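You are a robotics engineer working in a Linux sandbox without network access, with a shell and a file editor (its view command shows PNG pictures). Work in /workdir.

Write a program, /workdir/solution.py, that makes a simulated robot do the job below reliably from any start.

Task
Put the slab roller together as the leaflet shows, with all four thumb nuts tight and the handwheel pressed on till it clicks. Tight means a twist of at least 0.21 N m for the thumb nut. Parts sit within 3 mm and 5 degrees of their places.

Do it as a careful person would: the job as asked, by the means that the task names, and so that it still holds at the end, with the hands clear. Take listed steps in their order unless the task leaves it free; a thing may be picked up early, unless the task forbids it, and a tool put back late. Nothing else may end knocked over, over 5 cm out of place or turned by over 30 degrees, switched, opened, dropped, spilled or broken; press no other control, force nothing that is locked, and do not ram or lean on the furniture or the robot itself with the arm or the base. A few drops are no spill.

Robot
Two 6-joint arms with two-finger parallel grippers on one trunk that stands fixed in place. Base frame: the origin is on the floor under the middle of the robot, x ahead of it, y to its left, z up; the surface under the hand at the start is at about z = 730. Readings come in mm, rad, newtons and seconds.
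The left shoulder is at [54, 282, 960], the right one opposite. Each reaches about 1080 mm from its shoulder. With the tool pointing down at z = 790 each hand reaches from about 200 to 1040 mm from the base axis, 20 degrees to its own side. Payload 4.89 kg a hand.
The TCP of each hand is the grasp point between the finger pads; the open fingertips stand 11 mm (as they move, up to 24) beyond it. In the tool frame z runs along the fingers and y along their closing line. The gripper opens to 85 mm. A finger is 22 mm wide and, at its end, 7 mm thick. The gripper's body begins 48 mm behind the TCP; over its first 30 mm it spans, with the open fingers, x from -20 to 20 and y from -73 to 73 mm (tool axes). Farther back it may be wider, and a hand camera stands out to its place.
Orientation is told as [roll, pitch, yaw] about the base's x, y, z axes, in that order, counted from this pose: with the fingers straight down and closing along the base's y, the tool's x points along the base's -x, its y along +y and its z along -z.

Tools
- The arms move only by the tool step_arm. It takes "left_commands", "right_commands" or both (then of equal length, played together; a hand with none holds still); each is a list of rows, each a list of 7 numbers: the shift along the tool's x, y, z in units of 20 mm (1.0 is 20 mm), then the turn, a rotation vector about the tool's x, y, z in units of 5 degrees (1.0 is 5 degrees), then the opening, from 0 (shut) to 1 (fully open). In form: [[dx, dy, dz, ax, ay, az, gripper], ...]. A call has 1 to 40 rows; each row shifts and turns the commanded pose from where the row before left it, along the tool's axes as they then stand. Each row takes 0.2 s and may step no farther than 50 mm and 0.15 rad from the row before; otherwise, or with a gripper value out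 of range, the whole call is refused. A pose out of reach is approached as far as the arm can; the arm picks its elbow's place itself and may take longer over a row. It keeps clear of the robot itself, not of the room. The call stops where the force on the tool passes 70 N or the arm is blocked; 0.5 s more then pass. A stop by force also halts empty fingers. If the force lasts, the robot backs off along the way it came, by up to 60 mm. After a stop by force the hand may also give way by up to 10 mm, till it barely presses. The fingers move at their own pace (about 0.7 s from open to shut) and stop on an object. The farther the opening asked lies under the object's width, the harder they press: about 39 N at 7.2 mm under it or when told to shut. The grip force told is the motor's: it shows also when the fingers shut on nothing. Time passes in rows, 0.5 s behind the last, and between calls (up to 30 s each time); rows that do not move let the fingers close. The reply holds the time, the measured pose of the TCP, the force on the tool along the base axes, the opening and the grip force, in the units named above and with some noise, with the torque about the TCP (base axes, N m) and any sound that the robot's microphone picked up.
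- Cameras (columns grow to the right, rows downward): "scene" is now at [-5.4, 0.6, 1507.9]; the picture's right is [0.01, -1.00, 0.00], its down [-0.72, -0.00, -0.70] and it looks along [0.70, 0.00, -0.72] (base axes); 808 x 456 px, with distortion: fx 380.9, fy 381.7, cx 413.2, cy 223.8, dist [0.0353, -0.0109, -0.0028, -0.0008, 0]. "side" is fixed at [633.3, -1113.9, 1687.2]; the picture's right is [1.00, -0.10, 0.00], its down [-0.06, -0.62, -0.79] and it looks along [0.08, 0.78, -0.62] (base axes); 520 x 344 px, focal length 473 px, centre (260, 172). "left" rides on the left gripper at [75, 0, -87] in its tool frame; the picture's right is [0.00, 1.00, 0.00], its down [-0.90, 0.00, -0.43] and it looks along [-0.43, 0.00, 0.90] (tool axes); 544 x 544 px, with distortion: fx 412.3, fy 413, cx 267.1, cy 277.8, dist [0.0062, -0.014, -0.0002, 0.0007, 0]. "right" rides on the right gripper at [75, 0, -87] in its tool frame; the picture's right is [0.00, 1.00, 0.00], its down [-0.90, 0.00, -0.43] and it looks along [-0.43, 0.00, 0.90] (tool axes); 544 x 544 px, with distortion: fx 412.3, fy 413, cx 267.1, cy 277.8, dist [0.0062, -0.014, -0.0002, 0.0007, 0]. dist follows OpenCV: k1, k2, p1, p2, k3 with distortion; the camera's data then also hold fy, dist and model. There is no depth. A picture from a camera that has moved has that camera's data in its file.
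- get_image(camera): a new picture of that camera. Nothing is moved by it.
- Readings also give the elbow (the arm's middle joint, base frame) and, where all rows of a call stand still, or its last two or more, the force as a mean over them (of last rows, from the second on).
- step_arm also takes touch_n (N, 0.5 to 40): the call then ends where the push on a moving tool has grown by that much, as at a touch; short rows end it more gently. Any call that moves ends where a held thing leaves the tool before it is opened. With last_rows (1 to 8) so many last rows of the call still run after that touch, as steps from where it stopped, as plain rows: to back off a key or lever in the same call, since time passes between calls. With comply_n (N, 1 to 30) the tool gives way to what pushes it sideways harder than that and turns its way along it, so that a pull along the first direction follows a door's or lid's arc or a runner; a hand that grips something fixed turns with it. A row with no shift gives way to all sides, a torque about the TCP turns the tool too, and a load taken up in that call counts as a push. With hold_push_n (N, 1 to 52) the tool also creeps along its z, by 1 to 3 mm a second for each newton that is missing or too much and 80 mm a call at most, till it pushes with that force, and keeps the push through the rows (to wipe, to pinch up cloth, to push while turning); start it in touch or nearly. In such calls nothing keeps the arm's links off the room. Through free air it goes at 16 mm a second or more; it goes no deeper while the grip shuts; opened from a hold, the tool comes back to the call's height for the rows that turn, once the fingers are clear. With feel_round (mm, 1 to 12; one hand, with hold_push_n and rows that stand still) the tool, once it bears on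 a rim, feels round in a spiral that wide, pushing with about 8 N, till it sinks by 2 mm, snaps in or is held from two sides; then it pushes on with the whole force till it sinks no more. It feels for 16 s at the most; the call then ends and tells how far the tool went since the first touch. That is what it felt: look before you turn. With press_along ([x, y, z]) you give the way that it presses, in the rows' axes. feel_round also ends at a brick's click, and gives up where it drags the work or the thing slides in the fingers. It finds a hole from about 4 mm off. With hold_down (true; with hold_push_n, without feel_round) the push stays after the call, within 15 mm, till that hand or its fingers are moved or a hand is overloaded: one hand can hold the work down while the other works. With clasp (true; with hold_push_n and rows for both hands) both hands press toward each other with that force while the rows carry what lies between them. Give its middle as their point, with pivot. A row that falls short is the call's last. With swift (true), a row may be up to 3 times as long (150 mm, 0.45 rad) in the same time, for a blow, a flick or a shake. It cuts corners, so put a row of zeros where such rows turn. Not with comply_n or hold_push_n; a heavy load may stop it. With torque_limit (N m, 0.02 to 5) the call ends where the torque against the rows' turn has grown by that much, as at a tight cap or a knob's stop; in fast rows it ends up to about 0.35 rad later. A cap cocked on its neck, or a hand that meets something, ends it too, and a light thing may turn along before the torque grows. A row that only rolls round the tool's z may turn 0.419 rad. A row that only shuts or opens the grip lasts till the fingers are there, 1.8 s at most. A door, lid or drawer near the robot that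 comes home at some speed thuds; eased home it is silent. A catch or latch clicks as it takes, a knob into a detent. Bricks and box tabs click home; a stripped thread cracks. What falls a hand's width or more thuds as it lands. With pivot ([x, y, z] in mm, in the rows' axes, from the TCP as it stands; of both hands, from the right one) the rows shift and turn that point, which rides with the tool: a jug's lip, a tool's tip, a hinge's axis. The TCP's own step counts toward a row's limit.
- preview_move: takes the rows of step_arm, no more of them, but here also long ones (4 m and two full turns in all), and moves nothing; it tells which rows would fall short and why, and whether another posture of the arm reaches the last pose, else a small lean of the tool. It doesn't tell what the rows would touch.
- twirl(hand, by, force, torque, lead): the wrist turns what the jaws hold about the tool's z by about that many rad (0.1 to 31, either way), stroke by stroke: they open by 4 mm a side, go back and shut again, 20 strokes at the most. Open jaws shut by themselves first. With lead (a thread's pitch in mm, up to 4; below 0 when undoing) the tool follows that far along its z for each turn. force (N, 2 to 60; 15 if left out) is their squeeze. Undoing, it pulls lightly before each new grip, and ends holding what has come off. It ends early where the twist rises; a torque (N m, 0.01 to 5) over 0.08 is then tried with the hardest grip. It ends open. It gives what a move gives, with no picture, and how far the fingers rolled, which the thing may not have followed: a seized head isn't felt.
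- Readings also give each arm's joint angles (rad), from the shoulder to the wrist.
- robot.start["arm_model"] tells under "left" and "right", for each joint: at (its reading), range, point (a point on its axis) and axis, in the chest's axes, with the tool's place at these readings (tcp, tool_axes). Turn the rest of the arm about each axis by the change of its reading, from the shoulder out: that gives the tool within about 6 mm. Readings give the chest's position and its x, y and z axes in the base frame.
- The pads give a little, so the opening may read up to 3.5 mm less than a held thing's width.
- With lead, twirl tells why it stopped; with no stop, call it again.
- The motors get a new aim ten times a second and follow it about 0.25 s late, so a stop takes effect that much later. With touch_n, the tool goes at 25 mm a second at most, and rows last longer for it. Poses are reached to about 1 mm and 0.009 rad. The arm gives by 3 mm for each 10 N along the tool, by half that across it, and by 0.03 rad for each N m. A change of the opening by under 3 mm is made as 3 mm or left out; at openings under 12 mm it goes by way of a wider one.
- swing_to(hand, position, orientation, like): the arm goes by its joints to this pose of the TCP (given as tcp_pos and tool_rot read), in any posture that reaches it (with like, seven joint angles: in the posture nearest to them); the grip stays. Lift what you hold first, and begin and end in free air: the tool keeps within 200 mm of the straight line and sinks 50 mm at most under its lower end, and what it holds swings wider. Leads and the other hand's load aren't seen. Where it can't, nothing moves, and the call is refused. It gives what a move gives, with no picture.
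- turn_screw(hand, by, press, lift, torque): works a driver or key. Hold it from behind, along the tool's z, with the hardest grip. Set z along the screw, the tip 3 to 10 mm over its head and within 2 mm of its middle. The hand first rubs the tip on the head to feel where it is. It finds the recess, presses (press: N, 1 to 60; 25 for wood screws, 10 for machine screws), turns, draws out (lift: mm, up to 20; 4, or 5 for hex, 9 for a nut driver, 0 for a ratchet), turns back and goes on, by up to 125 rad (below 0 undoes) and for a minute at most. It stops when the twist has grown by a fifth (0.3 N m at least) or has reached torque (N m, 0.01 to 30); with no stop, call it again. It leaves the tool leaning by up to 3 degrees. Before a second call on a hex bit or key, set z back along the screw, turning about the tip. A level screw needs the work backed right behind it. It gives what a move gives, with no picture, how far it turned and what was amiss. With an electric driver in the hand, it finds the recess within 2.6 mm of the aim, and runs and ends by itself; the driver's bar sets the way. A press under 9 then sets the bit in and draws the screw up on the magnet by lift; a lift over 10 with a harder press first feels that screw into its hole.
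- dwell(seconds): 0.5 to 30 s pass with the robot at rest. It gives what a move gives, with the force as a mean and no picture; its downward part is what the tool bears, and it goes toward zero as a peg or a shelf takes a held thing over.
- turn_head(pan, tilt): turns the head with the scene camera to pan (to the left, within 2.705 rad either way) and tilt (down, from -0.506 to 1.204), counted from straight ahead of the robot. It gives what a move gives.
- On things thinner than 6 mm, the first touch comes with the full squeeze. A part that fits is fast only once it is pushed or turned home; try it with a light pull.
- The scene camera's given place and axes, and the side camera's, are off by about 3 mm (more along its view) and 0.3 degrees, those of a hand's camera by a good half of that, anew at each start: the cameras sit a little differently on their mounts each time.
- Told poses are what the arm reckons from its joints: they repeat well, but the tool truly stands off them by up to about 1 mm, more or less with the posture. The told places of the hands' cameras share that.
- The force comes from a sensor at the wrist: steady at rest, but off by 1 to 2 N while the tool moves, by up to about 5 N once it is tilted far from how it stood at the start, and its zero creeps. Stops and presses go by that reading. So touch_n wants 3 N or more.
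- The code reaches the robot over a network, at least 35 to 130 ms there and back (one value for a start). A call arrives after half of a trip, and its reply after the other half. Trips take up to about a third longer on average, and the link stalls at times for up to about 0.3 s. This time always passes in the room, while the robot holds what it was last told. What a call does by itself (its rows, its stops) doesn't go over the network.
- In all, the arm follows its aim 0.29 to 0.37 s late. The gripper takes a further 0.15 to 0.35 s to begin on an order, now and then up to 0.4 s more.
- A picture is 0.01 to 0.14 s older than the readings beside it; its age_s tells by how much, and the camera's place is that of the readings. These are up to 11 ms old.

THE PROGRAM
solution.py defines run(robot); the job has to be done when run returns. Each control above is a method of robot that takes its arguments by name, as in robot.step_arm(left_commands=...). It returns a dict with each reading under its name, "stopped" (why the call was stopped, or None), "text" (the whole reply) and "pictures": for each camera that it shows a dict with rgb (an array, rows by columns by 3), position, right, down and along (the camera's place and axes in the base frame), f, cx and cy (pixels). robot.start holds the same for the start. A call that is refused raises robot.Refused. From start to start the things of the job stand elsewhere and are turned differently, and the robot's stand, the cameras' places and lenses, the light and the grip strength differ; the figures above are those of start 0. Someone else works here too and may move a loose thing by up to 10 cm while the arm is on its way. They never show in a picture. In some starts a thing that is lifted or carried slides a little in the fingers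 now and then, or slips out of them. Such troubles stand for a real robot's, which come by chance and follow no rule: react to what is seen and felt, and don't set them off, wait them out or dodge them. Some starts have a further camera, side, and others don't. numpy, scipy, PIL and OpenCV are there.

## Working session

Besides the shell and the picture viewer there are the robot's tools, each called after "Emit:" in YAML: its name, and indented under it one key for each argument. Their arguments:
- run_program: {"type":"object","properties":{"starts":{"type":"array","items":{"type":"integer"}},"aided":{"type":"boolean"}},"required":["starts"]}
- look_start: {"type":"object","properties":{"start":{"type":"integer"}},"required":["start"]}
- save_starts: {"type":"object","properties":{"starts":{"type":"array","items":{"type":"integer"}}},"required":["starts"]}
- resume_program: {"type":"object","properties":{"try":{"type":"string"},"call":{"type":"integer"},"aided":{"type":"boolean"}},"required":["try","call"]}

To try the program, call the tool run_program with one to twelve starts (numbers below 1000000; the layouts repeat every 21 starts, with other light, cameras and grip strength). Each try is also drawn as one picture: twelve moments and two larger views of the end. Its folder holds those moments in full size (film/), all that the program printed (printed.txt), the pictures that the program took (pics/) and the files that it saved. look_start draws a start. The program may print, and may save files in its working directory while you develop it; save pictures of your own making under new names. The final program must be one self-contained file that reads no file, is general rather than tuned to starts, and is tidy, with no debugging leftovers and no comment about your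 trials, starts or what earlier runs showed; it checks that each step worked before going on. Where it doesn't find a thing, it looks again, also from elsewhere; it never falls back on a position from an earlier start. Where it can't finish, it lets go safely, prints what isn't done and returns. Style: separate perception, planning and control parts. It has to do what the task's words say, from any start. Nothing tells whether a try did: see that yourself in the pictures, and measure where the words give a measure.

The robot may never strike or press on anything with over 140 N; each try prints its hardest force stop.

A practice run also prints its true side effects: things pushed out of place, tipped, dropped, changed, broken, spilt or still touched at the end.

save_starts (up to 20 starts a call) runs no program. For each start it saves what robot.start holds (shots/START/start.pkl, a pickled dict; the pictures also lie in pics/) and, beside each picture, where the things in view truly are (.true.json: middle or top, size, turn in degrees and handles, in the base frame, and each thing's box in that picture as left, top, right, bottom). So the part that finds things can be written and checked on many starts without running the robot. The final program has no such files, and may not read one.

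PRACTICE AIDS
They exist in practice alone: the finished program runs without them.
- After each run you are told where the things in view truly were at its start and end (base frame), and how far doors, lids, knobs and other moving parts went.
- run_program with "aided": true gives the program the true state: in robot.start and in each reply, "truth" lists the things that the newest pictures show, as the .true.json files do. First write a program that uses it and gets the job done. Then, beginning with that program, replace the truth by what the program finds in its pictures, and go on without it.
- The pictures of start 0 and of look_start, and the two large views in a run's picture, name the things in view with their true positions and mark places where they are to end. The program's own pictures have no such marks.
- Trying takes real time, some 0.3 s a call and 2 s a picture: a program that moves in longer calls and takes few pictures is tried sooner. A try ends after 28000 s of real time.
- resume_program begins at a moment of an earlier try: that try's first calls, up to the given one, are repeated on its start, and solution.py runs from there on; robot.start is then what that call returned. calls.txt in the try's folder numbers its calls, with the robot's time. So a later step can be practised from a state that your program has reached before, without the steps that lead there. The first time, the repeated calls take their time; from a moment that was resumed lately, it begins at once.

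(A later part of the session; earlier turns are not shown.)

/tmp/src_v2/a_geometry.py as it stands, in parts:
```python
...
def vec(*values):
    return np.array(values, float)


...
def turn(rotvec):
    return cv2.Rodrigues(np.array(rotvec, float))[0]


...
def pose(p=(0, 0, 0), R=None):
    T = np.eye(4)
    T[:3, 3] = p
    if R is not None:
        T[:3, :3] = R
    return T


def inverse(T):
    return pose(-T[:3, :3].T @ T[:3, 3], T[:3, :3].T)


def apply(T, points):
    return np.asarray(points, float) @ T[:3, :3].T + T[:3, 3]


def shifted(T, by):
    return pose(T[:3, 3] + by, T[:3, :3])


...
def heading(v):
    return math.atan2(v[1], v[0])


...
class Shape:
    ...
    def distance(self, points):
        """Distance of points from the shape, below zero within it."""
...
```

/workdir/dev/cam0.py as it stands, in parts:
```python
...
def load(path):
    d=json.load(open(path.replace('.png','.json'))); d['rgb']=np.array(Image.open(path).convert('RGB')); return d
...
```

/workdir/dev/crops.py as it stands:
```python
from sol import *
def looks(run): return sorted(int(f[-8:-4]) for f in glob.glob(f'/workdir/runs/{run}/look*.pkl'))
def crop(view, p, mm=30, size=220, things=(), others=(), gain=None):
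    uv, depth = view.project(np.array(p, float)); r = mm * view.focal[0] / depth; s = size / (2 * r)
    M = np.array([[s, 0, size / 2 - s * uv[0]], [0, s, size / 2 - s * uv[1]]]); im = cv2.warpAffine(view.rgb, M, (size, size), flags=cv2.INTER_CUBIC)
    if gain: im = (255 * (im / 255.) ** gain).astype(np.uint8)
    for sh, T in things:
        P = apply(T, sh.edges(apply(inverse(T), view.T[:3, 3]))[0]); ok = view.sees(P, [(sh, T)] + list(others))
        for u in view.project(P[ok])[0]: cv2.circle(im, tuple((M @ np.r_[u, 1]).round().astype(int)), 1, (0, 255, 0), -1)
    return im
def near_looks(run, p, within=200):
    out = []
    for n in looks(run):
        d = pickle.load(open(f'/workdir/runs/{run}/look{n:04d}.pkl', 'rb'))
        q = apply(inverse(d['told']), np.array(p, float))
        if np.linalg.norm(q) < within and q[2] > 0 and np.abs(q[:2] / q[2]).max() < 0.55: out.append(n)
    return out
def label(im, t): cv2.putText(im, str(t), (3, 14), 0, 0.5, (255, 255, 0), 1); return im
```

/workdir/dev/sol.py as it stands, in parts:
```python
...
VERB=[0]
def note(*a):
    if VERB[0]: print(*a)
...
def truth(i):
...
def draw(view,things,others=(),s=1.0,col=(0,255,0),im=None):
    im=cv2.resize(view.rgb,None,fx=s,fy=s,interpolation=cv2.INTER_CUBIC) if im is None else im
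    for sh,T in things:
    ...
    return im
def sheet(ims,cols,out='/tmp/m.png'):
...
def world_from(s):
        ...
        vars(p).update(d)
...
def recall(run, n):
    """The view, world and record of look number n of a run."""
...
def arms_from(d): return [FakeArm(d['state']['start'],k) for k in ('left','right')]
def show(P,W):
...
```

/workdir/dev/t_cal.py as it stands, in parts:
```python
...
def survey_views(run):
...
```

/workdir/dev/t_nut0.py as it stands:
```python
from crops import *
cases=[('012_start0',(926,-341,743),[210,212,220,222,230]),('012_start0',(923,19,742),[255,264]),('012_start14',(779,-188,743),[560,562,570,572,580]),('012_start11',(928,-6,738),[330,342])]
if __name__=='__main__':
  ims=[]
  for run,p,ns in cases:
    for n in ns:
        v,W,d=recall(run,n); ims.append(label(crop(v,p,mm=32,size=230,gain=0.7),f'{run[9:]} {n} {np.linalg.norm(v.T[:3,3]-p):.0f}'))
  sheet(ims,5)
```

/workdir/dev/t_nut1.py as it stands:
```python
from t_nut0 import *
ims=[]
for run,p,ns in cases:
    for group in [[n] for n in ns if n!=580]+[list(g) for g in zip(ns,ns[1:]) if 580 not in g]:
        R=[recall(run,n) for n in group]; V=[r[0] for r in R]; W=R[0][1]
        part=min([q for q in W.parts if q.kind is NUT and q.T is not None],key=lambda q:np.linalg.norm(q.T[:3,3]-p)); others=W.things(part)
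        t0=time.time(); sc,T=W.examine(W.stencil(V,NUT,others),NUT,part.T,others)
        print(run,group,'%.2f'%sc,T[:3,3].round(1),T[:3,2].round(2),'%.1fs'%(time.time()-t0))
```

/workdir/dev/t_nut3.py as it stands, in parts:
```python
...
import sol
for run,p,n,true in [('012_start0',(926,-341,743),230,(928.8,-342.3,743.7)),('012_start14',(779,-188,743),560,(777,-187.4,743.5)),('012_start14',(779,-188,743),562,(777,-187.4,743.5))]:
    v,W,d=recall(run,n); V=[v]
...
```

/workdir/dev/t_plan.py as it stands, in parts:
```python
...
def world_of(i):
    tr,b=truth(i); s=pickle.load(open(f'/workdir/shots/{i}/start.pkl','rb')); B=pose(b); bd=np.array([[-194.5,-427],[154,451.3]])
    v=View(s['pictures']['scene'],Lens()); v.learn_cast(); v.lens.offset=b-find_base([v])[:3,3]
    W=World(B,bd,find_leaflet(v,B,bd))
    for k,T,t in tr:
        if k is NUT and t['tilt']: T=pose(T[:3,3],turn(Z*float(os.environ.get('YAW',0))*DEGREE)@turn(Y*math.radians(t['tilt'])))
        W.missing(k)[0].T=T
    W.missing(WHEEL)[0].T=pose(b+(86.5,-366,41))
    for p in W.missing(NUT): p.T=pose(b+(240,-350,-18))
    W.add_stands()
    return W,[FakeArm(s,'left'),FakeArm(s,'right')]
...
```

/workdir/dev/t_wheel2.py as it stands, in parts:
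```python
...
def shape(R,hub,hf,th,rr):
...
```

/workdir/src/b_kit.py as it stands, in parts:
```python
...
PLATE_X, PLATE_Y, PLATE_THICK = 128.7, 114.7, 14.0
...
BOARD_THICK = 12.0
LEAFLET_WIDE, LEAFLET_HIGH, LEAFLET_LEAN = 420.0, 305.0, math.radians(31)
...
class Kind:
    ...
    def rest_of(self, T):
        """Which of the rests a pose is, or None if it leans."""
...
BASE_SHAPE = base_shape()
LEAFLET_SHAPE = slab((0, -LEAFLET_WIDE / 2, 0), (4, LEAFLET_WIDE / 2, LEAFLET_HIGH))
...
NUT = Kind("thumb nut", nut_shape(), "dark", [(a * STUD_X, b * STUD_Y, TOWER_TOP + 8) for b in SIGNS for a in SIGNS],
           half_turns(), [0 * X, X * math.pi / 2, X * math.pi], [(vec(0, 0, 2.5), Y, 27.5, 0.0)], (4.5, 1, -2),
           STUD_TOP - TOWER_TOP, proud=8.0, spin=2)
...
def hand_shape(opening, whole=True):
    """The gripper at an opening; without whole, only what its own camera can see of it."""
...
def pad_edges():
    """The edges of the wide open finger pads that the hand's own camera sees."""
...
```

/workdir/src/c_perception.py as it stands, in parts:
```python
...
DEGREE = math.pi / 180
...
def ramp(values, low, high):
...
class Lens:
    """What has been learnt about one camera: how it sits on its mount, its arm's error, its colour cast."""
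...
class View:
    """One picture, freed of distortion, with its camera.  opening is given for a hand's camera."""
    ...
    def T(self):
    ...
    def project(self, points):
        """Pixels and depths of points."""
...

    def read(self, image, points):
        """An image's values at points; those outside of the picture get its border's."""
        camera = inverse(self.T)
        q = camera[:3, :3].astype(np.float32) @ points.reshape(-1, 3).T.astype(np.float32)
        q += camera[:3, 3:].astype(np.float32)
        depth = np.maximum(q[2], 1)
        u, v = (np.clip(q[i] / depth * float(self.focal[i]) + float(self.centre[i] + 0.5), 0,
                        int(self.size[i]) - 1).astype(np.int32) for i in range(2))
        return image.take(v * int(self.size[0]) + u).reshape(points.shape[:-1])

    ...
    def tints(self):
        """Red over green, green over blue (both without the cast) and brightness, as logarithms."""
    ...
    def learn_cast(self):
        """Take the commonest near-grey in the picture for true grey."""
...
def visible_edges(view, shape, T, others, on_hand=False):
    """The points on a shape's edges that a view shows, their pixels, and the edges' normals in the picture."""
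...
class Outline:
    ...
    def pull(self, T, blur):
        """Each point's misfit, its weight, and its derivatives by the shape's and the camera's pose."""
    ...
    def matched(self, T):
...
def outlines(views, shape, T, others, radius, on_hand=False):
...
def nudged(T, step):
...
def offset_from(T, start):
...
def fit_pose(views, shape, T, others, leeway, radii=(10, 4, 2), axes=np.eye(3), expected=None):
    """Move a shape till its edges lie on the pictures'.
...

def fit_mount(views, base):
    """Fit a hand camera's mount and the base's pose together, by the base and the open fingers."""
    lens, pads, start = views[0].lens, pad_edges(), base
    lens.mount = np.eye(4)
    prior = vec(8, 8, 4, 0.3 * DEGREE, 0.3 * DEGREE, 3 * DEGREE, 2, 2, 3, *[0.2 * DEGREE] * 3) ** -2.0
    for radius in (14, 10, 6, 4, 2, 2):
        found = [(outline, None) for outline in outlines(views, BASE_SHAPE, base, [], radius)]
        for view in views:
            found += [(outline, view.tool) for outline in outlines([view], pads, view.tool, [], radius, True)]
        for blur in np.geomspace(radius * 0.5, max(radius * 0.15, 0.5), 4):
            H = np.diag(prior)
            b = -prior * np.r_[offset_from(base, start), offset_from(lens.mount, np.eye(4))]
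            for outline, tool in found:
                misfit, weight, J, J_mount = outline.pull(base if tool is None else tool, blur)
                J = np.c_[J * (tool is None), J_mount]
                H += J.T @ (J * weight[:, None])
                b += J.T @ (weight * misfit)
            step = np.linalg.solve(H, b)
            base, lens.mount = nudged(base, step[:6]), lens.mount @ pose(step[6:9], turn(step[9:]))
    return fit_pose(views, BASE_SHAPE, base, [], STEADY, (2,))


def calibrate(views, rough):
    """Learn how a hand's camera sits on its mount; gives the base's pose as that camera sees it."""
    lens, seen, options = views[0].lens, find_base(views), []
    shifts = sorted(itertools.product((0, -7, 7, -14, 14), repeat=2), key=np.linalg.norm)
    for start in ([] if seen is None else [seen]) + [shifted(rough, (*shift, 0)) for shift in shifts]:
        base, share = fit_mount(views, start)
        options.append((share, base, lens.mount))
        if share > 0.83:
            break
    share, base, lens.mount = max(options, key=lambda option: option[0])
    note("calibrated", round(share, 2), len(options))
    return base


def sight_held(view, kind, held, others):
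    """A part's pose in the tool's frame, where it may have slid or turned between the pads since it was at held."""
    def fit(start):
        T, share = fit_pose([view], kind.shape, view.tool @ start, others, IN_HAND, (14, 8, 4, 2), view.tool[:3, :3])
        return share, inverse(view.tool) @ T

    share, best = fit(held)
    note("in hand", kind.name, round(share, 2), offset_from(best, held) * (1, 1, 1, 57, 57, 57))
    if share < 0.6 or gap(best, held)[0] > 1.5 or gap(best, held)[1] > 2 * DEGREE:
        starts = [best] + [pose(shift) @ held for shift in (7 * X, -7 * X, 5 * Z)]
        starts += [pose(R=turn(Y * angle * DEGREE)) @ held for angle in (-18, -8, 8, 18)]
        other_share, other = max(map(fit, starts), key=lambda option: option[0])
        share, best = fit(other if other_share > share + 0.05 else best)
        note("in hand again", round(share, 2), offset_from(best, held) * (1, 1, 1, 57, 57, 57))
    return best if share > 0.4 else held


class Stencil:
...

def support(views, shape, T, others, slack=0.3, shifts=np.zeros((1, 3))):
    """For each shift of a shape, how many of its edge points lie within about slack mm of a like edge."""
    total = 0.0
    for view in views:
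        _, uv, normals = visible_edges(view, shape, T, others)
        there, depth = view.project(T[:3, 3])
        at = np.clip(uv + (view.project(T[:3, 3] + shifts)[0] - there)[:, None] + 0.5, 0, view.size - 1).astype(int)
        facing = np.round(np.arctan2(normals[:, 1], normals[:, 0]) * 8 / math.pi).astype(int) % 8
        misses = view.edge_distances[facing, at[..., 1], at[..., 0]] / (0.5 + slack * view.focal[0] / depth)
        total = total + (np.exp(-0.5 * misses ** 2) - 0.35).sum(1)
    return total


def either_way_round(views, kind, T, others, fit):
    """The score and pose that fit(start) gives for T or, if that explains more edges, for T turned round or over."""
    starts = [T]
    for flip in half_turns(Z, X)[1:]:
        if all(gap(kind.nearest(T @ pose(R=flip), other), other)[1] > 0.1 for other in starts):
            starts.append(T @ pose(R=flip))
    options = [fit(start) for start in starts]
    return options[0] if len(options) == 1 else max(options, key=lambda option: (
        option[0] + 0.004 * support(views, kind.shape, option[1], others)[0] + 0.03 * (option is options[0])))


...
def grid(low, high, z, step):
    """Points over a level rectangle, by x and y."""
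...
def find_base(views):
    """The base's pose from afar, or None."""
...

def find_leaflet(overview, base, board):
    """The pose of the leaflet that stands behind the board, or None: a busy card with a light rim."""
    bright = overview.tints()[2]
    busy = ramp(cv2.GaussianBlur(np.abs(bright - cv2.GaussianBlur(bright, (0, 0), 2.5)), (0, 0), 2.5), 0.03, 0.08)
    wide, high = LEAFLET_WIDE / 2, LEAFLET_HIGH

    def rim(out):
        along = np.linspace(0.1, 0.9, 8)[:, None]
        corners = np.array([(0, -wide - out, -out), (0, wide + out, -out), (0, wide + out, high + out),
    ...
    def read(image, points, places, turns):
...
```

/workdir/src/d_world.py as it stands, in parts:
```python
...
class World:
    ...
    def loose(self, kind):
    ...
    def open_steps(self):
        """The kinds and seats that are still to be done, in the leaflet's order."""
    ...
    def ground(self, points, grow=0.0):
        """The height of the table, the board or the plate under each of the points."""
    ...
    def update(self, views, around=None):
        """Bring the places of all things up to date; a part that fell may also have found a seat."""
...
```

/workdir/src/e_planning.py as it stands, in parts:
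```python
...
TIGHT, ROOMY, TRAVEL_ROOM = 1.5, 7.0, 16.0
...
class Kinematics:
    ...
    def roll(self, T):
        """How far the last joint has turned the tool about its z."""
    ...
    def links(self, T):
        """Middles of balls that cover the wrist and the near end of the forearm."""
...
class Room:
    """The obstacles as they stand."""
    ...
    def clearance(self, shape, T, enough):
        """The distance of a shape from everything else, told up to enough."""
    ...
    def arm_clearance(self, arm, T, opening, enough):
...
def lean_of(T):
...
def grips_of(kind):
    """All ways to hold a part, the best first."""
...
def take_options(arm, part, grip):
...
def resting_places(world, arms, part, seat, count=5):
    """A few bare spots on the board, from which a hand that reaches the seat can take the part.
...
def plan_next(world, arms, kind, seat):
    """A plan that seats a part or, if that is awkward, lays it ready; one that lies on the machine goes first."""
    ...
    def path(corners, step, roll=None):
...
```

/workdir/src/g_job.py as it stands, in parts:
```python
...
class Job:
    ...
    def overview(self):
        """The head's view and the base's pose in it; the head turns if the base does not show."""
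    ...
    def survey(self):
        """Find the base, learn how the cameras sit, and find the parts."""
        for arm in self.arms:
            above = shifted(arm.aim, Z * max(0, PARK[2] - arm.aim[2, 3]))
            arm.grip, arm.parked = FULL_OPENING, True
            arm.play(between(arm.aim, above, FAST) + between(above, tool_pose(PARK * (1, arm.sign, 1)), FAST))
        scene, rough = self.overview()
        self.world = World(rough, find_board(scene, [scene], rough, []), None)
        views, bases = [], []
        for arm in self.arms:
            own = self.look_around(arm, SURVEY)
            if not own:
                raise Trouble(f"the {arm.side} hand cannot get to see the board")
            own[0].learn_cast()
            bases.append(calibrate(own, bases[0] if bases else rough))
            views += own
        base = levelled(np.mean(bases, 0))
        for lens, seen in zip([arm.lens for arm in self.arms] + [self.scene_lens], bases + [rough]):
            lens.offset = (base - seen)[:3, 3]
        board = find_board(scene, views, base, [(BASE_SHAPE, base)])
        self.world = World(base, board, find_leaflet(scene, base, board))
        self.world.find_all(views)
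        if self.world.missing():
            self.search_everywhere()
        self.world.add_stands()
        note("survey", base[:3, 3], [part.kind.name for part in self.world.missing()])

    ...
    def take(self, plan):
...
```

View /tmp/m.png

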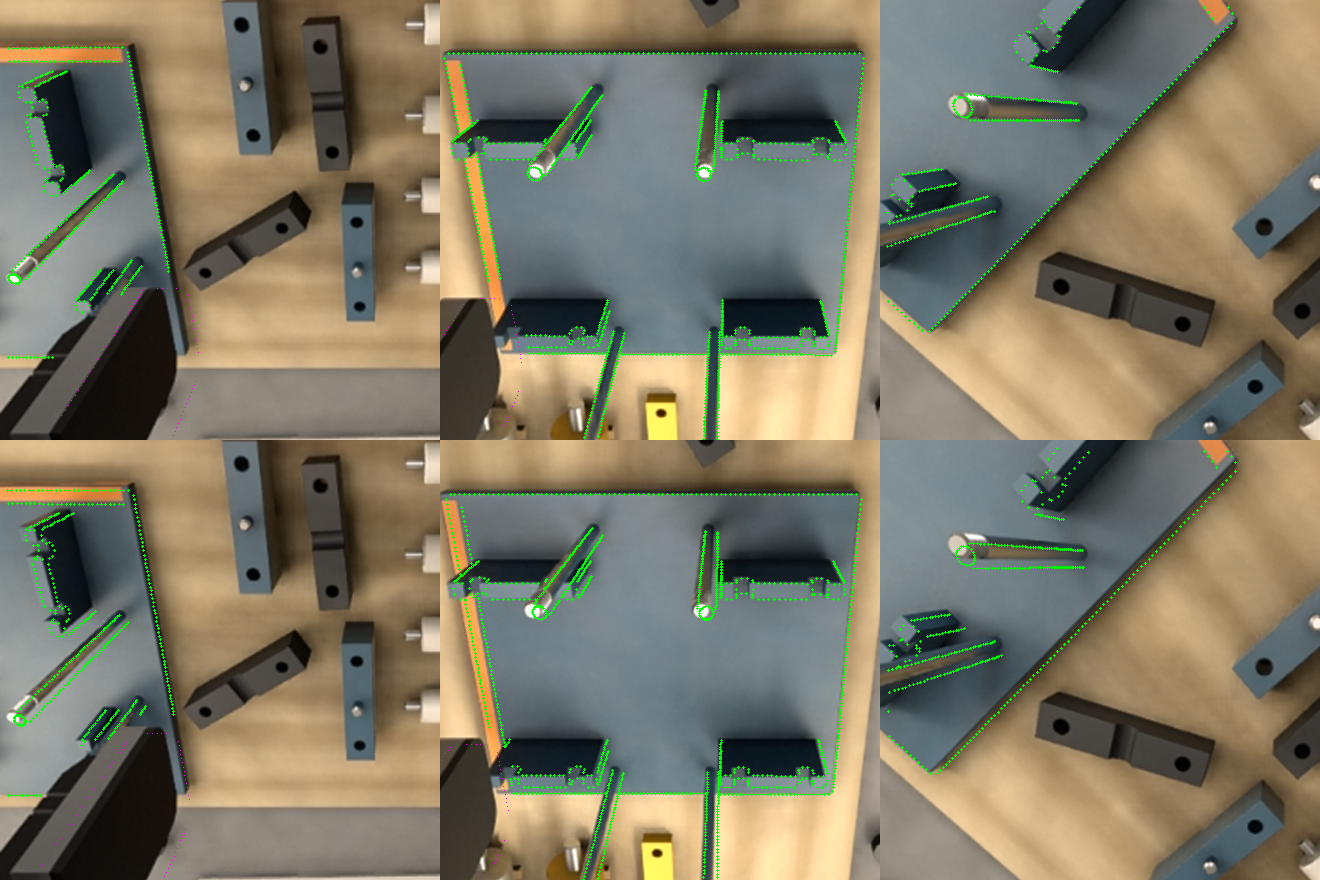

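```bash
cd /workdir/dev; cat > t_cal4.py <<'E'
from t_cal import *
ims=[]
for run,k in (('013_start33','left'),('013_start35','right'),('013_start21','left')):
    V,W=survey_views(run); views=V[k]; lens=views[0].lens; v=views[1]
    for stage in (0,1):
        if stage: B=calibrate(views,W.base)
        im=cv2.resize((255*(v.rgb/255.)**0.6).astype(np.uint8),None,fx=1.2,fy=1.2,interpolation=cv2.INTER_CUBIC)
        for u in v.project(apply(v.tool,pad_edges().points))[0]: cv2.circle(im,tuple(((u+0.5)*1.2-0.5).round().astype(int)),1,(255,0,255),-1)
        ims.append(im[330:620])
        o=outlines(views,pad_edges(),v.tool,[],2,True); print(run,k,stage,o[0].matched(views[0].tool).mean() if 0 else outlines([v],pad_edges(),v.tool,[],2,True)[0].matched(v.tool).mean().round(2),v.opening)
sheet(ims,2)
E
python t_cal4.py
```

```text
013_start33 left 0 0.3 85.1
013_start33 left 1 0.54 85.1
013_start35 right 0 0.33 85.3
013_start35 right 1 0.97 85.3
013_start21 left 0 0.18 85.1
013_start21 left 1 1.0 85.1
```

View /tmp/m.png

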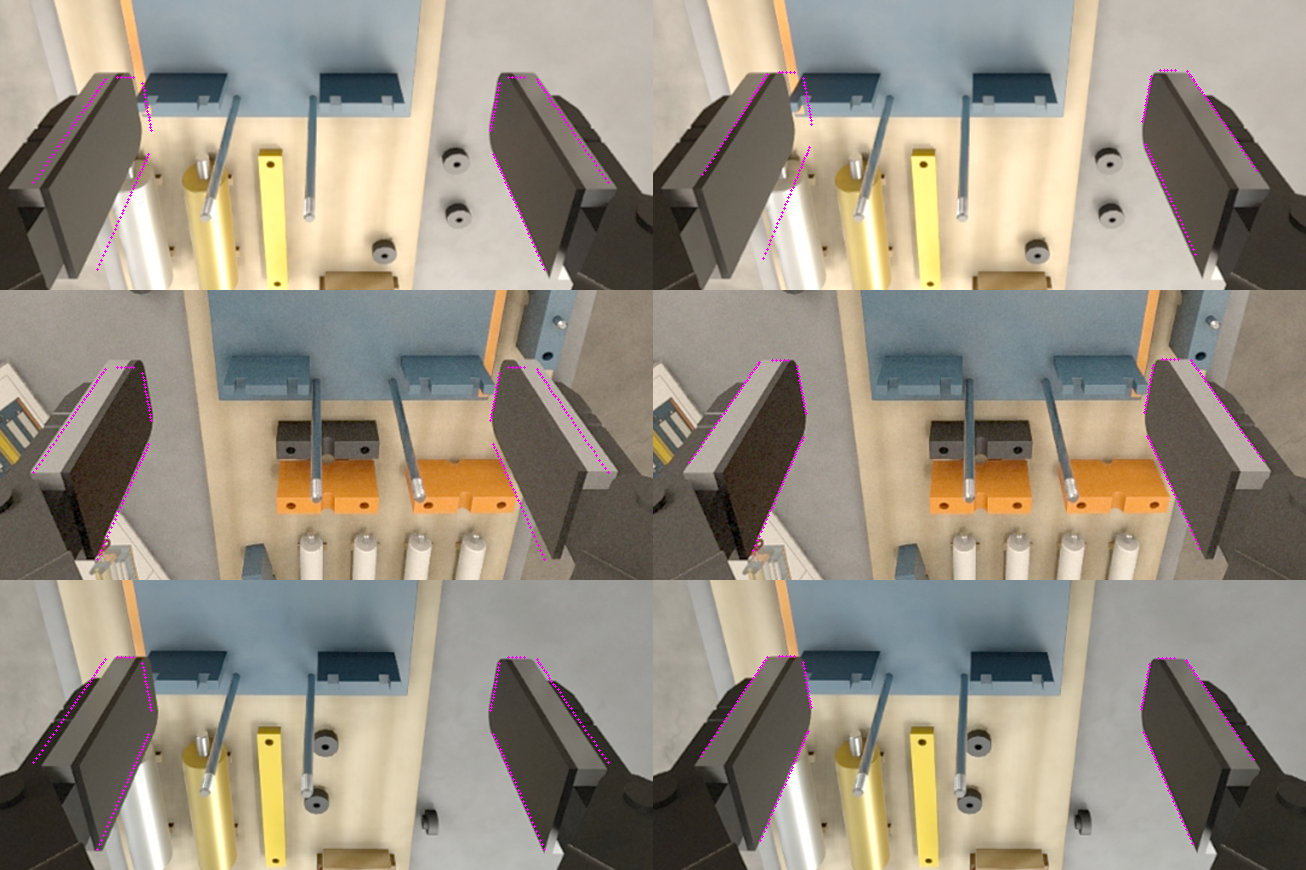

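```bash
cd /workdir; python - <<'E'
def sub(p,a,b,n=1):
    s=open(p).read(); assert s.count(a)>=1,(p,a); open(p,'w').write(s.replace(a,b))
C='src/c_perception.py'
sub(C,'''    def read(self, image, points):
        """An image's values at points; those outside of the picture get its border's."""''','''    def read(self, image, points, layers=0):
        """The values of an image, or of a stack of them, at points; those outside of it get its border's."""''')
sub(C,"        return image.take(v * int(self.size[0]) + u).reshape(points.shape[:-1])","        return image.take((v * int(self.size[0]) + u).reshape(points.shape[:-1]) + layers * int(self.size.prod()))")
s=open(C).read()
a=s.index("def support("); b=s.index("def either_way_round(")
sup='''def support(views, shape, T, others, slack=0.3, shifts=np.zeros((1, 3)), on_hand=False):
    """For each shift of a shape, how many of its edge points lie within about slack mm of a like edge."""
    total = 0.0
    for view in views:
        local, _, normals = visible_edges(view, shape, T, others, on_hand)
        facing = np.round(np.arctan2(normals[:, 1], normals[:, 0]) * 8 / math.pi).astype(int) % 8
        misses = view.read(view.edge_distances, apply(T, local) + shifts[:, None], facing)
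        width = float(0.5 + slack * view.focal[0] / max(view.project(T[:3, 3])[1], 25.0))
        total = total + (np.exp(-0.5 * (misses / width) ** 2) - 0.35).sum(1)
    return total


'''
s=s[:a]+s[b:]
a=s.index("def fit_mount("); b=s.index("def sight_held(")
s=s[:a]+sup+'''def find_mount(views):
    """How far a hand's camera sits off its told place, by the open fingers."""
    views[0].lens.mount, pads = np.eye(4), pad_edges()
    shifts = np.array(list(itertools.product(range(-7, 8), range(-7, 8), range(-12, 13))), float)
    scores = sum(support([view], pads, view.tool, [], 0.5, -shifts @ view.told[:3, :3].T, True) for view in views)
    return pose(shifts[scores.argmax()])


def fit_mount(views, base, mount):
    """Fit a hand camera's mount and the base's pose together, by the base and the open fingers."""
    lens, pads, start = views[0].lens, pad_edges(), base
    prior = vec(8, 8, 4, 0.3 * DEGREE, 0.3 * DEGREE, 3 * DEGREE, 2, 2, 3, *[0.2 * DEGREE] * 3) ** -2.0
    lens.mount = mount
    for radius in (14, 10, 6, 4, 2, 2):
        found = [(outline, None) for outline in outlines(views, BASE_SHAPE, base, [], radius)]
        for view in views:
            found += [(outline, view.tool) for outline in outlines([view], pads, view.tool, [], min(radius, 4), True)]
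        for blur in np.geomspace(radius * 0.5, max(radius * 0.15, 0.5), 4):
            H = np.diag(prior)
            b = -prior * np.r_[offset_from(base, start), offset_from(lens.mount, np.eye(4))]
            for outline, tool in found:
                misfit, weight, J, J_mount = outline.pull(base, blur) if tool is None else outline.pull(tool, min(blur, 2))
                J = np.c_[J * (tool is None), J_mount]
                H += J.T @ (J * weight[:, None])
                b += J.T @ (weight * misfit)
            step = np.linalg.solve(H, b)
            base, lens.mount = nudged(base, step[:6]), lens.mount @ pose(step[6:9], turn(step[9:]))
    return support(views, BASE_SHAPE, base, [])[0], base, lens.mount


def calibrate(views, rough):
    """Learn how a hand's camera sits on its mount; gives the base's pose as that camera sees it."""
    mount = views[0].lens.mount = find_mount(views)
    starts = [shifted(rough, (*shift, 0)) for shift in itertools.product((0, -7, 7), repeat=2)] + [find_base(views)]
    score, base, views[0].lens.mount = max((fit_mount(views, start, mount) for start in starts if start is not None),
                                           key=lambda option: option[0])
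    note("calibrated", round(score), mount[:3, 3], offset_from(views[0].lens.mount, np.eye(4)) * (1, 1, 1, 57, 57, 57))
    return base


'''+s[b:]
open(C,'w').write(s)
E
cd dev; (python t_cal.py 013_start33 013_start35 013_start21 012_start12 012_start11 > /tmp/r1.txt &  python t_cal.py 012_start14 013_start32 013_start36 013_start31 012_start0 > /tmp/r2.txt; wait); cat /tmp/r1.txt /tmp/r2.txt | sed 's/  */ /g; s/\[ /[/g; s/ mount.*\] / /' | paste - - - - | sed 's/calibrated//g'; python t_nut1.py | awk '{printf "%s | ", $0} NR%2==0{print ""}' | sed 's/012_start//g; s/  */ /g' | head -4
```

```text
 794 [1. 2. 3.] [1.5 1.87 2.68 0.09 -0.02 0.09]	 718 [0. 1. -3.] [-0.31 1.26 -3.67 0. 0.05 0.02]	 left [-0.7 -1. 0.3] [-0.17 -0.07 -0.06] 10.2s	 right [-0.3 1.2 1. ] [-0.04 -0.15 0.12] 10.2s
 696 [0. 0. 4.] [-0.88 -0.27 4.34 0.1 0.41 -0.15]	 649 [0. 2. 0.] [-0.61 1.71 -0.18 -0.07 0.15 0.15]	 left [2.3 0.5 0.7] [-0.1 -0.34 0.23] 10.1s	 right [1.5 -0.4 -0.9] [-0.1 -0.25 -0.16] 10.1s
 762 [0. 0. -4.] [-0.96 -0.14 -3.53 0.12 0.09 -0.36]	 605 [0. 0. -1.] [0.07 0.17 -1.46 -0.06 0.11 0.03]	 left [0.2 1.2 -0.8] [-0.04 -0.09 -0.01] 9.8s	 right [0.5 -0. -0.1] [-0.02 -0.07 -0.11] 9.8s
 750 [1. 1. -1.] [0.63 0.65 -0.7 -0. 0.08 -0.14]	 636 [1. 0. -2.] [0.89 -0.21 -2.47 -0.03 0.15 -0.06]	 left [0.5 0.3 -0.1] [-0.05 -0.19 -0.04] 10.7s	 right [0.6 0.2 0.6] [-0.16 -0.15 0.02] 10.7s
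 806 [1. 0. -2.] [0.5 -0.22 -1.79 0. 0.08 0.1 ]	 656 [0. -1. 0.] [0.44 -1.16 -0.06 -0.05 0.05 0.23]	 left [1.2 -0.7 -0.5] [-0.11 -0.2 0.04] 10.4s	 right [1.2 0.8 -0. ] [-0.02 -0.15 -0.1 ] 10.4s
 795 [0. 1. 2.] [-0.4 0.68 2.52 0.03 0.29 -0.08]	 721 [1. 0. -4.] [0.65 0.28 -4.2 0.01 0.2 -0.2 ]	 left [-0.6 -0.5 -0.7] [-0.07 -0.08 0.05] 10.5s	 right [0.6 0.7 -0.1] [-0.01 -0.09 0.01] 10.5s
 848 [-1. 1. 0.] [-0.96 0.92 -0.05 -0.1 0.1 0.09]	 738 [0. 0. 1.] [-0.02 -0.71 1.19 -0.12 0.03 -0.07]	 left [1.4 0.3 -0.9] [0.01 -0.16 0.01] 10.4s	 right [0.6 1.2 -0.1] [-0.01 -0.16 -0.07] 10.4s
 745 [-2. 2. 0.] [-1.33 2.04 -0.04 -0.13 -0.14 0.05]	 749 [-1. 0. -2.] [-0.99 0.31 -2.81 -0.08 0.09 -0.05]	 left [0.1 1.1 -0.5] [-0.04 -0.08 0.02] 10.3s	 right [0.7 -0.1 0.3] [-0.02 -0.21 0.01] 10.3s
 849 [1. 0. 1.] [0.61 0.05 0.26 0.01 0.08 0.12]	 676 [2. 1. 0.] [1.86 0.8 -0.59 0.01 0.2 0.04]	 left [0.2 1.2 -0.6] [-0.05 -0.09 -0.03] 10.1s	 right [0.1 0.2 0.2] [-0.03 -0.13 -0.01] 10.1s
 824 [-2. 1. -4.] [-1.95 0.67 -3.93 -0.02 0.15 -0.05]	 698 [1. -2. 1.] [0.87 -1.6 0.61 -0. -0.01 0.08]	 left [-0.4 -0.4 -0.4] [-0.05 -0.11 -0.02] 9.8s	 right [0.8 0.6 -0. ] [-0.04 -0.09 -0.15] 9.8s
0 [210] 1.36 [ 928.5 -342. 743.6] [ 1. -0.02 -0.01] 1.1s | 0 [212] 1.42 [ 928.6 -341.1 744.1] [ 1. -0.01 -0.01] 1.3s | 
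0 [220] 1.50 [ 929.1 -342.6 744.4] [ 1. -0.02 -0.01] 1.1s | 0 [222] 1.41 [ 928.7 -342.2 743.6] [ 1. -0.03 -0.01] 1.1s | 
0 [230] 1.41 [ 928.8 -342.4 744.2] [ 1. -0.02 -0. ] 1.1s | 0 [210, 212] 1.42 [ 929.1 -342.1 743. ] [ 1. -0.02 -0.01] 2.3s | 
0 [212, 220] 1.42 [ 929.1 -342.1 743. ] [ 1. -0.02 -0.01] 2.4s | 0 [220, 222] 1.48 [ 929.1 -342.2 743. ] [ 1. -0.02 -0.01] 2.3s | 
```

```bash
cd /workdir/dev; ls ../runs/013_start31/state* | tail -2; cat > t_nut4.py <<'E'
from crops import *
run=sys.argv[1]; n=looks(run)[-1]; v,W,d=recall(run,n); arms=arms_from(d)
part=W.loose(NUT)[0]; print(part.T[:3,3]-W.base[:3,3],part.T[:3,2],W.board, NUT.rest_of(part.T))
seat=W.open_steps()[0][1]
room=Room(W,part); res=[]
for arm in arms:
  for g in grips_of(NUT):
    for c,T in take_options(arm,part,g)[:24]:
        a=room.arm_clearance(arm,T,g.width,ROOMY)
        if a>-1: res.append((min(a,room.clearance(hand_shape(34),T,ROOMY)),a,arm.side,g.cost,lean_of(T)/DEGREE,math.degrees(math.acos(np.clip(-g.G[2,2],-1,1))),T[:3,2].round(2),min(room.clearance(hand_shape(34),shifted(T,by*18),ROOMY) for by in (Z,-T[:3,2]))))
for r in sorted(res,key=lambda r:-r[0])[:12]: print(*['%.1f'%x if isinstance(x,(float,np.floating)) else x for x in r])
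print([(round(c,1),s[:2].round()) for c,s,_ in resting_places(W,arms,part,seat)])
t0=time.time(); print(show(plan_next(W,arms,NUT,seat),W),time.time()-t0)
sheet([crop(recall(run,k)[0],part.T[:3,3],mm=45,size=300,things=[(NUT.shape,part.T)]) for k in looks(run)[-2:]],2)
E
python t_nut4.py 013_start31
```

```text
../runs/013_start31/state0295.pkl
../runs/013_start31/state0309.pkl
[165.04  91.76 -12.51] [ 0.78 -0.02  0.63] [[-194.58 -427.17]
 [ 153.75  451.12]] None
-0.6 -0.6 left 1.8 12.3 60.0 [ 0.15  0.15 -0.98] -7.0
-0.6 -0.6 left 1.8 12.3 60.0 [ 0.15  0.15 -0.98] -10.9
-0.6 -0.6 right 1.8 12.3 60.0 [ 0.15  0.15 -0.98] -7.0
-0.6 -0.6 right 1.8 12.3 60.0 [ 0.15  0.15 -0.98] -10.9
-0.9 -0.0 left 0.5 38.5 75.0 [ 0.28 -0.55 -0.78] -7.1
-0.9 -0.0 right 0.5 38.5 75.0 [ 0.28 -0.55 -0.78] -13.4
-0.9 -0.0 right 0.5 38.5 75.0 [ 0.28 -0.55 -0.78] -7.1
-1.0 -0.0 left 1.0 50.1 90.0 [ 0.5  -0.58 -0.64] -6.9
-1.1 -0.7 left 0.0 42.8 90.0 [ 0.58 -0.35 -0.73] -6.5
-1.1 -0.7 left 0.0 42.8 90.0 [ 0.58 -0.35 -0.73] -6.5
-1.1 -0.1 right 0.8 30.4 45.0 [-0.2   0.46 -0.86] -12.6
-1.1 -0.1 right 0.8 30.4 45.0 [-0.2   0.46 -0.86] -12.6
[(np.float64(0.4), array([694., 107.])), (np.float64(0.5), array([634., 107.])), (np.float64(0.7), array([574., 122.])), (np.float64(0.7), array([ 784., -283.])), (np.float64(0.8), array([514., 107.]))]
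None 19.303053855895996
```

View /tmp/m.png

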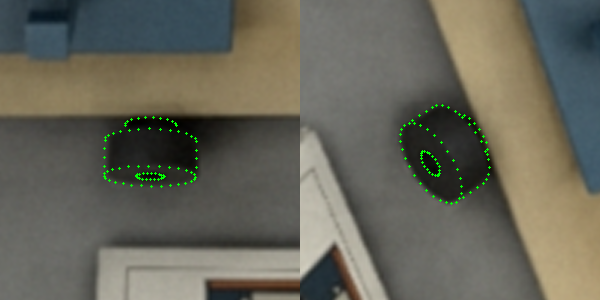

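```bash
cd /workdir/dev; cat > t_nut5.py <<'E'
from crops import *
run=sys.argv[1]; n=looks(run)[-1]; v,W,d=recall(run,n); arms=arms_from(d)
part=W.loose(NUT)[0]; L=[T for s,T in W.fixtures if s is LEAFLET_SHAPE][0]; print('leaflet',(inverse(W.base)@L)[:3,3],math.degrees(heading(L[:3,1])),'nut in leaflet frame',apply(inverse(L),part.T[:3,3]))
room=Room(W,part); arm=arms[0]; k=0
for g in grips_of(NUT):
    for c,T in take_options(arm,part,g)[:1]:
        if lean_of(T)<0.3 and T[0,0]<0 and k<8:
            k+=1; hs=hand_shape(28); links=arm.kinematics.links(T); q=apply(inverse(T),room.points); dd=hs.distance(q[np.abs(q).max(1)<300]); p=room.points[np.abs(q).max(1)<300][dd.argmin()]
            print('g%.1f lean %.0f'%(g.cost,lean_of(T)/DEGREE),'links',(room.tree.query(links)[0]-60).round(),'hand %.1f'%dd.min(),(p-W.base[:3,3]).round(),apply(inverse(T),p).round(),'ground %.1f'%(apply(T,hs.corners)[:,2]-W.ground(apply(T,hs.corners))).min())
ims=[draw(recall(run,k)[0],[(LEAFLET_SHAPE,L)]) for k in looks(run)[-2:]]
sheet(ims,2)
E
python t_nut5.py 013_start31
```

```text
leaflet [132.44 292.27 -26.  ] 79.71006983922209 nut in leaflet frame [  51.12 -191.43   46.45]
g0.0 lean 10 links [ 57.  54.  44.  86. 114. 172. 209.] hand -13.4 [191. 100. 119.] [ -44.    2. -106.] ground 7.6
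g0.0 lean 7 links [ -0.  44.  81.  81.  73. 149. 201.] hand -26.4 [196. 100. 135.] [ -13.    1. -129.] ground 1.1
g0.5 lean 10 links [ 59.  57.  47.  88. 116. 174. 211.] hand -13.4 [191. 100. 119.] [ -44.    2. -102.] ground 11.1
g0.5 lean 7 links [  1.  46.  84.  82.  75. 150. 203.] hand -25.2 [196. 100. 135.] [ -13.    1. -125.] ground 11.6
g0.8 lean 10 links [ 53.  56.  44.  87. 110. 172. 208.] hand -13.1 [166. 113.  81.] [ -7.  15. -73.] ground 8.4
g0.8 lean 10 links [ 61.  51.  43.  85. 118. 171. 210.] hand -13.4 [187. 101. 113.] [ -44.    3. -100.] ground -5.1
g0.8 lean 7 links [ -5.  40.  83.  77.  69. 144. 199.] hand -28.7 [196. 100. 135.] [  -8.    1. -129.] ground 7.6
g0.8 lean 7 links [  4.  49.  80.  85.  77. 154. 203.] hand -21.7 [192. 100. 128.] [ -14.    2. -122.] ground -1.0
```

View /tmp/m.png

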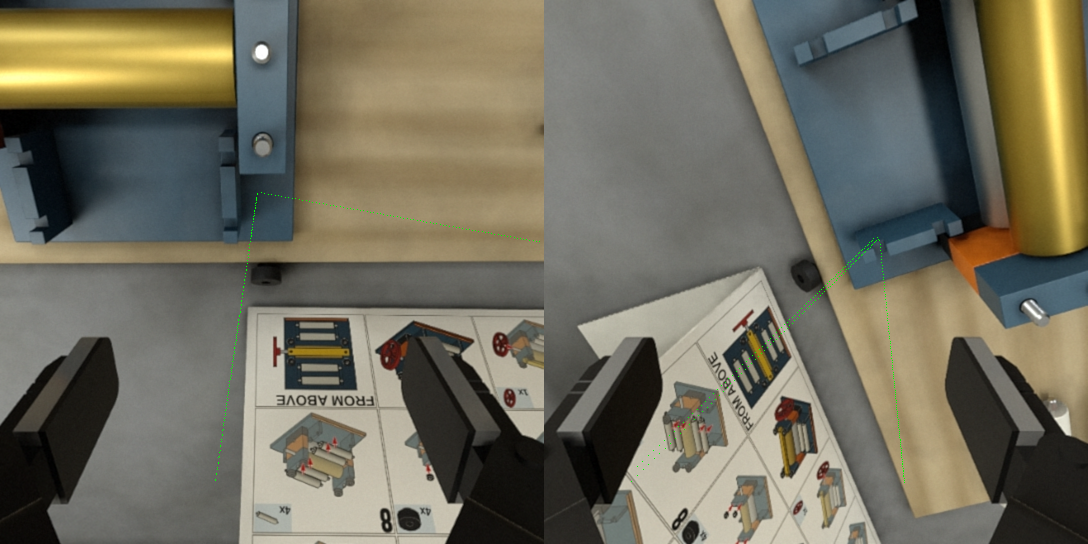

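```bash
cd /workdir/dev; cat > t_leaf3.py <<'E'
from t_cal import *
RUNS=['012_start0','012_start11','012_start12','012_start14','013_start21','013_start31','013_start32','013_start33','013_start35','013_start36']
def scene_of(run):
    s=pickle.load(open(sorted(glob.glob(f'/workdir/runs/{run}/state*.pkl'))[0],'rb')); lens=Lens(); vars(lens).update(s['scene'])
    f=[f for f in sorted(glob.glob(f'/workdir/runs/{run}/pics/*_scene.png')) if not os.path.basename(f).startswith('000')][0]
    return View(load(f),lens),world_from(s),s
if __name__=='__main__':
  ims=[]
  for run in RUNS:
    v,W,s=scene_of(run); L=[T for sh,T in W.fixtures if sh is LEAFLET_SHAPE]
    print(run,W.base[:2,3].round(),[( (inverse(W.base)@T)[:3,3].round(),round(math.degrees(heading(T[:3,1]))-90)) for T in L])
    c=v.project(W.base[:3,3]+(250,200,60))[0].astype(int)*2; im=draw(v,[(LEAFLET_SHAPE,T) for T in L],s=2); ims.append(im[max(0,c[1]-120):c[1]+120,c[0]-170:c[0]+170])
  sheet(ims,4)
E
python t_leaf3.py
```

```text
012_start0 [758. -37.] [(array([272., 301., -26.]), 8)]
012_start11 [759.  13.] [(array([282., 301., -26.]), -3)]
012_start12 [809.  15.] [(array([255., 310., -26.]), 3)]
012_start14 [607.  14.] [(array([267., 296., -26.]), 16)]
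013_start21 [758. -37.] [(array([262., 311., -26.]), 6)]
013_start31 [658. -87.] [(array([132., 292., -26.]), -10)]
013_start32 [759.  13.] [(array([282., 306., -26.]), -4)]
013_start33 [807.  13.] [(array([253., 311., -26.]), 3)]
013_start35 [610.  13.] [(array([269., 283., -26.]), 20)]
013_start36 [658. -87.] [(array([247., 266., -26.]), 18)]
```

View /tmp/m.png

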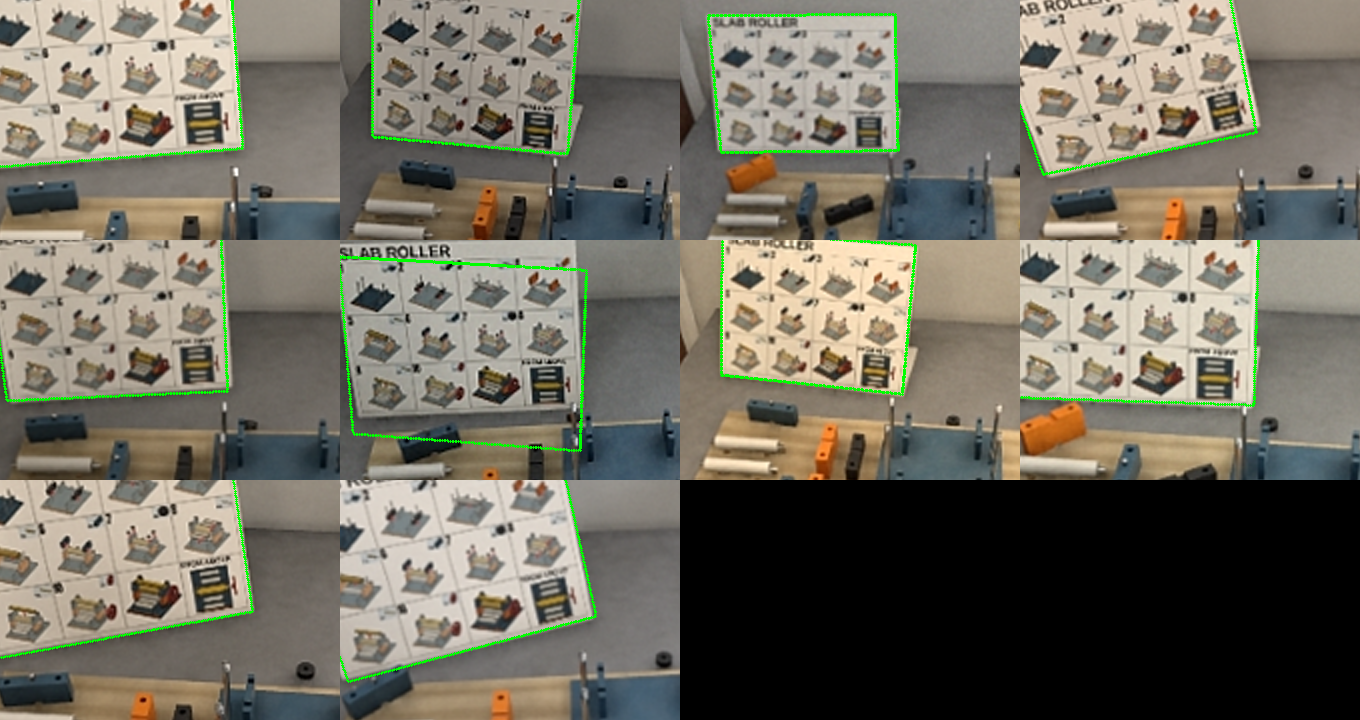

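```bash
cd /workdir; python - <<'E'
C='src/c_perception.py'; s=open(C).read()
a=s.index("def find_leaflet(")
s=s[:a]+'''def find_leaflet(overview, views, base, board):
    """The pose of the leaflet that stands behind the board, or None: a busy card in plain surroundings."""
    bright = overview.tints()[2]
    busy = ramp(cv2.GaussianBlur(np.abs(bright - cv2.GaussianBlur(bright, (0, 0), 2.5)), (0, 0), 2.5), 0.03, 0.08)

    def busy_around(T, shifts, out):
        wide, along = LEAFLET_WIDE / 2 + out, np.linspace(0.1, 0.9, 8)[:, None]
        corners = np.array([(0, -wide, -out), (0, wide, -out), (0, wide, LEAFLET_HIGH + out), (0, -wide, LEAFLET_HIGH + out)])
        rim = np.vstack([a + (b - a) * along for a, b in zip(corners, np.roll(corners, 1, 0))])
        return overview.read(busy, apply(T, rim) + shifts[:, None]).mean(1)

    spots = grid((board[1, 0] + 20, board[0, 1] + 100), board[1] + (320, 100), -PLATE_THICK - BOARD_THICK, 8)
    spots, options = apply(base, spots.reshape(-1, 3)), []
    for yaw in np.arange(-42, 43, 3) * DEGREE:
        T = pose(spots.mean(0), base[:3, :3] @ turn(Z * yaw) @ turn(Y * LEAFLET_LEAN))
        scores = busy_around(T, spots - T[:3, 3], -30) - busy_around(T, spots - T[:3, 3], 45)
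        likely = np.argsort(-scores)[:300]
        scores = scores[likely] + support([overview], LEAFLET_SHAPE, T, [], 5.0, spots[likely] - T[:3, 3]) / 250
        options.append((scores.max(), pose(spots[likely[scores.argmax()]], T[:3, :3])))
    views, leeway = [overview] + views, vec(10, 10, 0.5, 1e-4, DEGREE, 3 * DEGREE)
    fitted = [fit_pose(views, LEAFLET_SHAPE, T, [], leeway, (8, 4, 2))[0]
              for score, T in sorted(options, key=lambda option: -option[0])[:6] if score > 0.6]
    note("leaflet", round(max(option[0] for option in options), 2), [support(views, LEAFLET_SHAPE, T, [], 3.0).round() for T in fitted])
    return max(fitted, key=lambda T: support(views, LEAFLET_SHAPE, T, [], 3.0), default=None)
'''
open(C,'w').write(s)
J='src/g_job.py'; s=open(J).read(); s=s.replace("find_leaflet(scene, base, board)","find_leaflet(scene, views, base, board)"); open(J,'w').write(s)
s=open('dev/t_plan.py').read(); s=s.replace("find_leaflet(v,B,bd)","find_leaflet(v,[],B,bd)"); open('dev/t_plan.py','w').write(s)
E
cd dev; cat > t_leaf4.py <<'E'
from t_leaf3 import *
ims=[]
for run in RUNS:
    v,W,s=scene_of(run); views=[]
    for n in looks(run)[:6]:
        w,_,d=recall(run,n); vars(w.lens).update(s['arms'][d['side']=='right']['lens']); views.append(w)
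    t0=time.time(); VERB[0]=1; T=find_leaflet(v,views,W.base,W.board); VERB[0]=0
    print('   ',run,(inverse(W.base)@T)[:3,3].round(),round(math.degrees(heading(T[:3,1]))-90),'lean %.1f'%math.degrees(math.acos(T[2,2])),'%.1fs'%(time.time()-t0))
    ims.append(cv2.resize(draw(views[2],[(LEAFLET_SHAPE,T)],s=1.3),None,fx=0.38,fy=0.38,interpolation=cv2.INTER_AREA))
sheet(ims,5)
for i in range(20):
    tr,b=truth(i); s=pickle.load(open(f'/workdir/shots/{i}/start.pkl','rb')); B=pose(b); bd=np.array([[-194.5,-427],[154,451.3]])
    v=View(s['pictures']['scene'],Lens()); v.learn_cast(); v.lens.offset=b-find_base([v])[:3,3]; T=find_leaflet(v,[],B,bd)
    print(i,None if T is None else ((T[:2,3]-b[:2]).round(),round(math.degrees(heading(T[:3,1]))-90)),end='; ')
E
python t_leaf4.py | sed 's/array//g; s/  */ /g'
```

```text
leaflet 2.12 [([528.], dtype=float32), ([543.], dtype=float32), ([538.], dtype=float32), ([302.], dtype=float32), ([459.], dtype=float32), ([411.], dtype=float32)]
 012_start0 [273. 305. -26.] 6 lean 32.5 1.9s
leaflet 2.3 [([475.], dtype=float32), ([389.], dtype=float32), ([456.], dtype=float32), ([455.], dtype=float32), ([395.], dtype=float32), ([424.], dtype=float32)]
 012_start11 [279. 299. -25.] -4 lean 30.4 1.8s
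leaflet 2.1 [([462.], dtype=float32), ([499.], dtype=float32), ([493.], dtype=float32), ([486.], dtype=float32), ([171.], dtype=float32), ([478.], dtype=float32)]
 012_start12 [254. 313. -26.] 3 lean 30.8 1.8s
leaflet 1.83 [([441.], dtype=float32), ([430.], dtype=float32), ([400.], dtype=float32), ([440.], dtype=float32), ([380.], dtype=float32), ([214.], dtype=float32)]
 012_start14 [274. 283. -26.] 19 lean 32.0 1.7s
leaflet 2.1 [([529.], dtype=float32), ([433.], dtype=float32), ([496.], dtype=float32), ([421.], dtype=float32), ([484.], dtype=float32), ([315.], dtype=float32)]
 013_start21 [268. 301. -27.] 10 lean 31.9 1.8s
leaflet 1.66 [([514.], dtype=float32), ([702.], dtype=float32), ([561.], dtype=float32), ([220.], dtype=float32), ([300.], dtype=float32), ([168.], dtype=float32)]
 013_start31 [208. 287. -26.] -2 lean 28.1 1.9s
leaflet 2.16 [([445.], dtype=float32), ([418.], dtype=float32), ([464.], dtype=float32), ([402.], dtype=float32), ([440.], dtype=float32), ([317.], dtype=float32)]
 013_start32 [280. 305. -27.] -4 lean 30.2 1.8s
leaflet 2.13 [([604.], dtype=float32), ([589.], dtype=float32), ([506.], dtype=float32), ([467.], dtype=float32), ([575.], dtype=float32), ([198.], dtype=float32)]
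 013_start33 [248. 318. -26.] 1 lean 32.1 2.3s
leaflet 1.92 [([504.], dtype=float32), ([386.], dtype=float32), ([465.], dtype=float32), ([396.], dtype=float32), ([199.], dtype=float32), ([469.], dtype=float32)]
 013_start35 [274. 279. -26.] 23 lean 35.1 2.3s
leaflet 1.89 [([482.], dtype=float32), ([446.], dtype=float32), ([480.], dtype=float32), ([492.], dtype=float32), ([180.], dtype=float32), ([366.], dtype=float32)]
 013_start36 [243. 267. -27.] 19 lean 31.8 1.7s
0 (([272., 300.]), 8); 1 (([240., 297.]), 2); 2 (([280., 268.]), -12); 3 (([277., 327.]), -13); 4 (([186., 247.]), -1); 5 (([256., 333.]), 7); 6 (([184., 314.]), -1); 7 (([246., 305.]), -16); 8 (([245., 240.]), 7); 9 (([255., 232.]), 14); 10 (([210., 283.]), -1); 11 (([282., 302.]), -6); 12 (([250., 313.]), 2); 13 (([231., 289.]), -1); 14 (([271., 285.]), 19); 15 (([247., 275.]), 17); 16 (([269., 262.]), 15); 17 (([256., 278.]), -12); 18 (([246., 317.]), 2); 19 (([281., 323.]), -9); 
```

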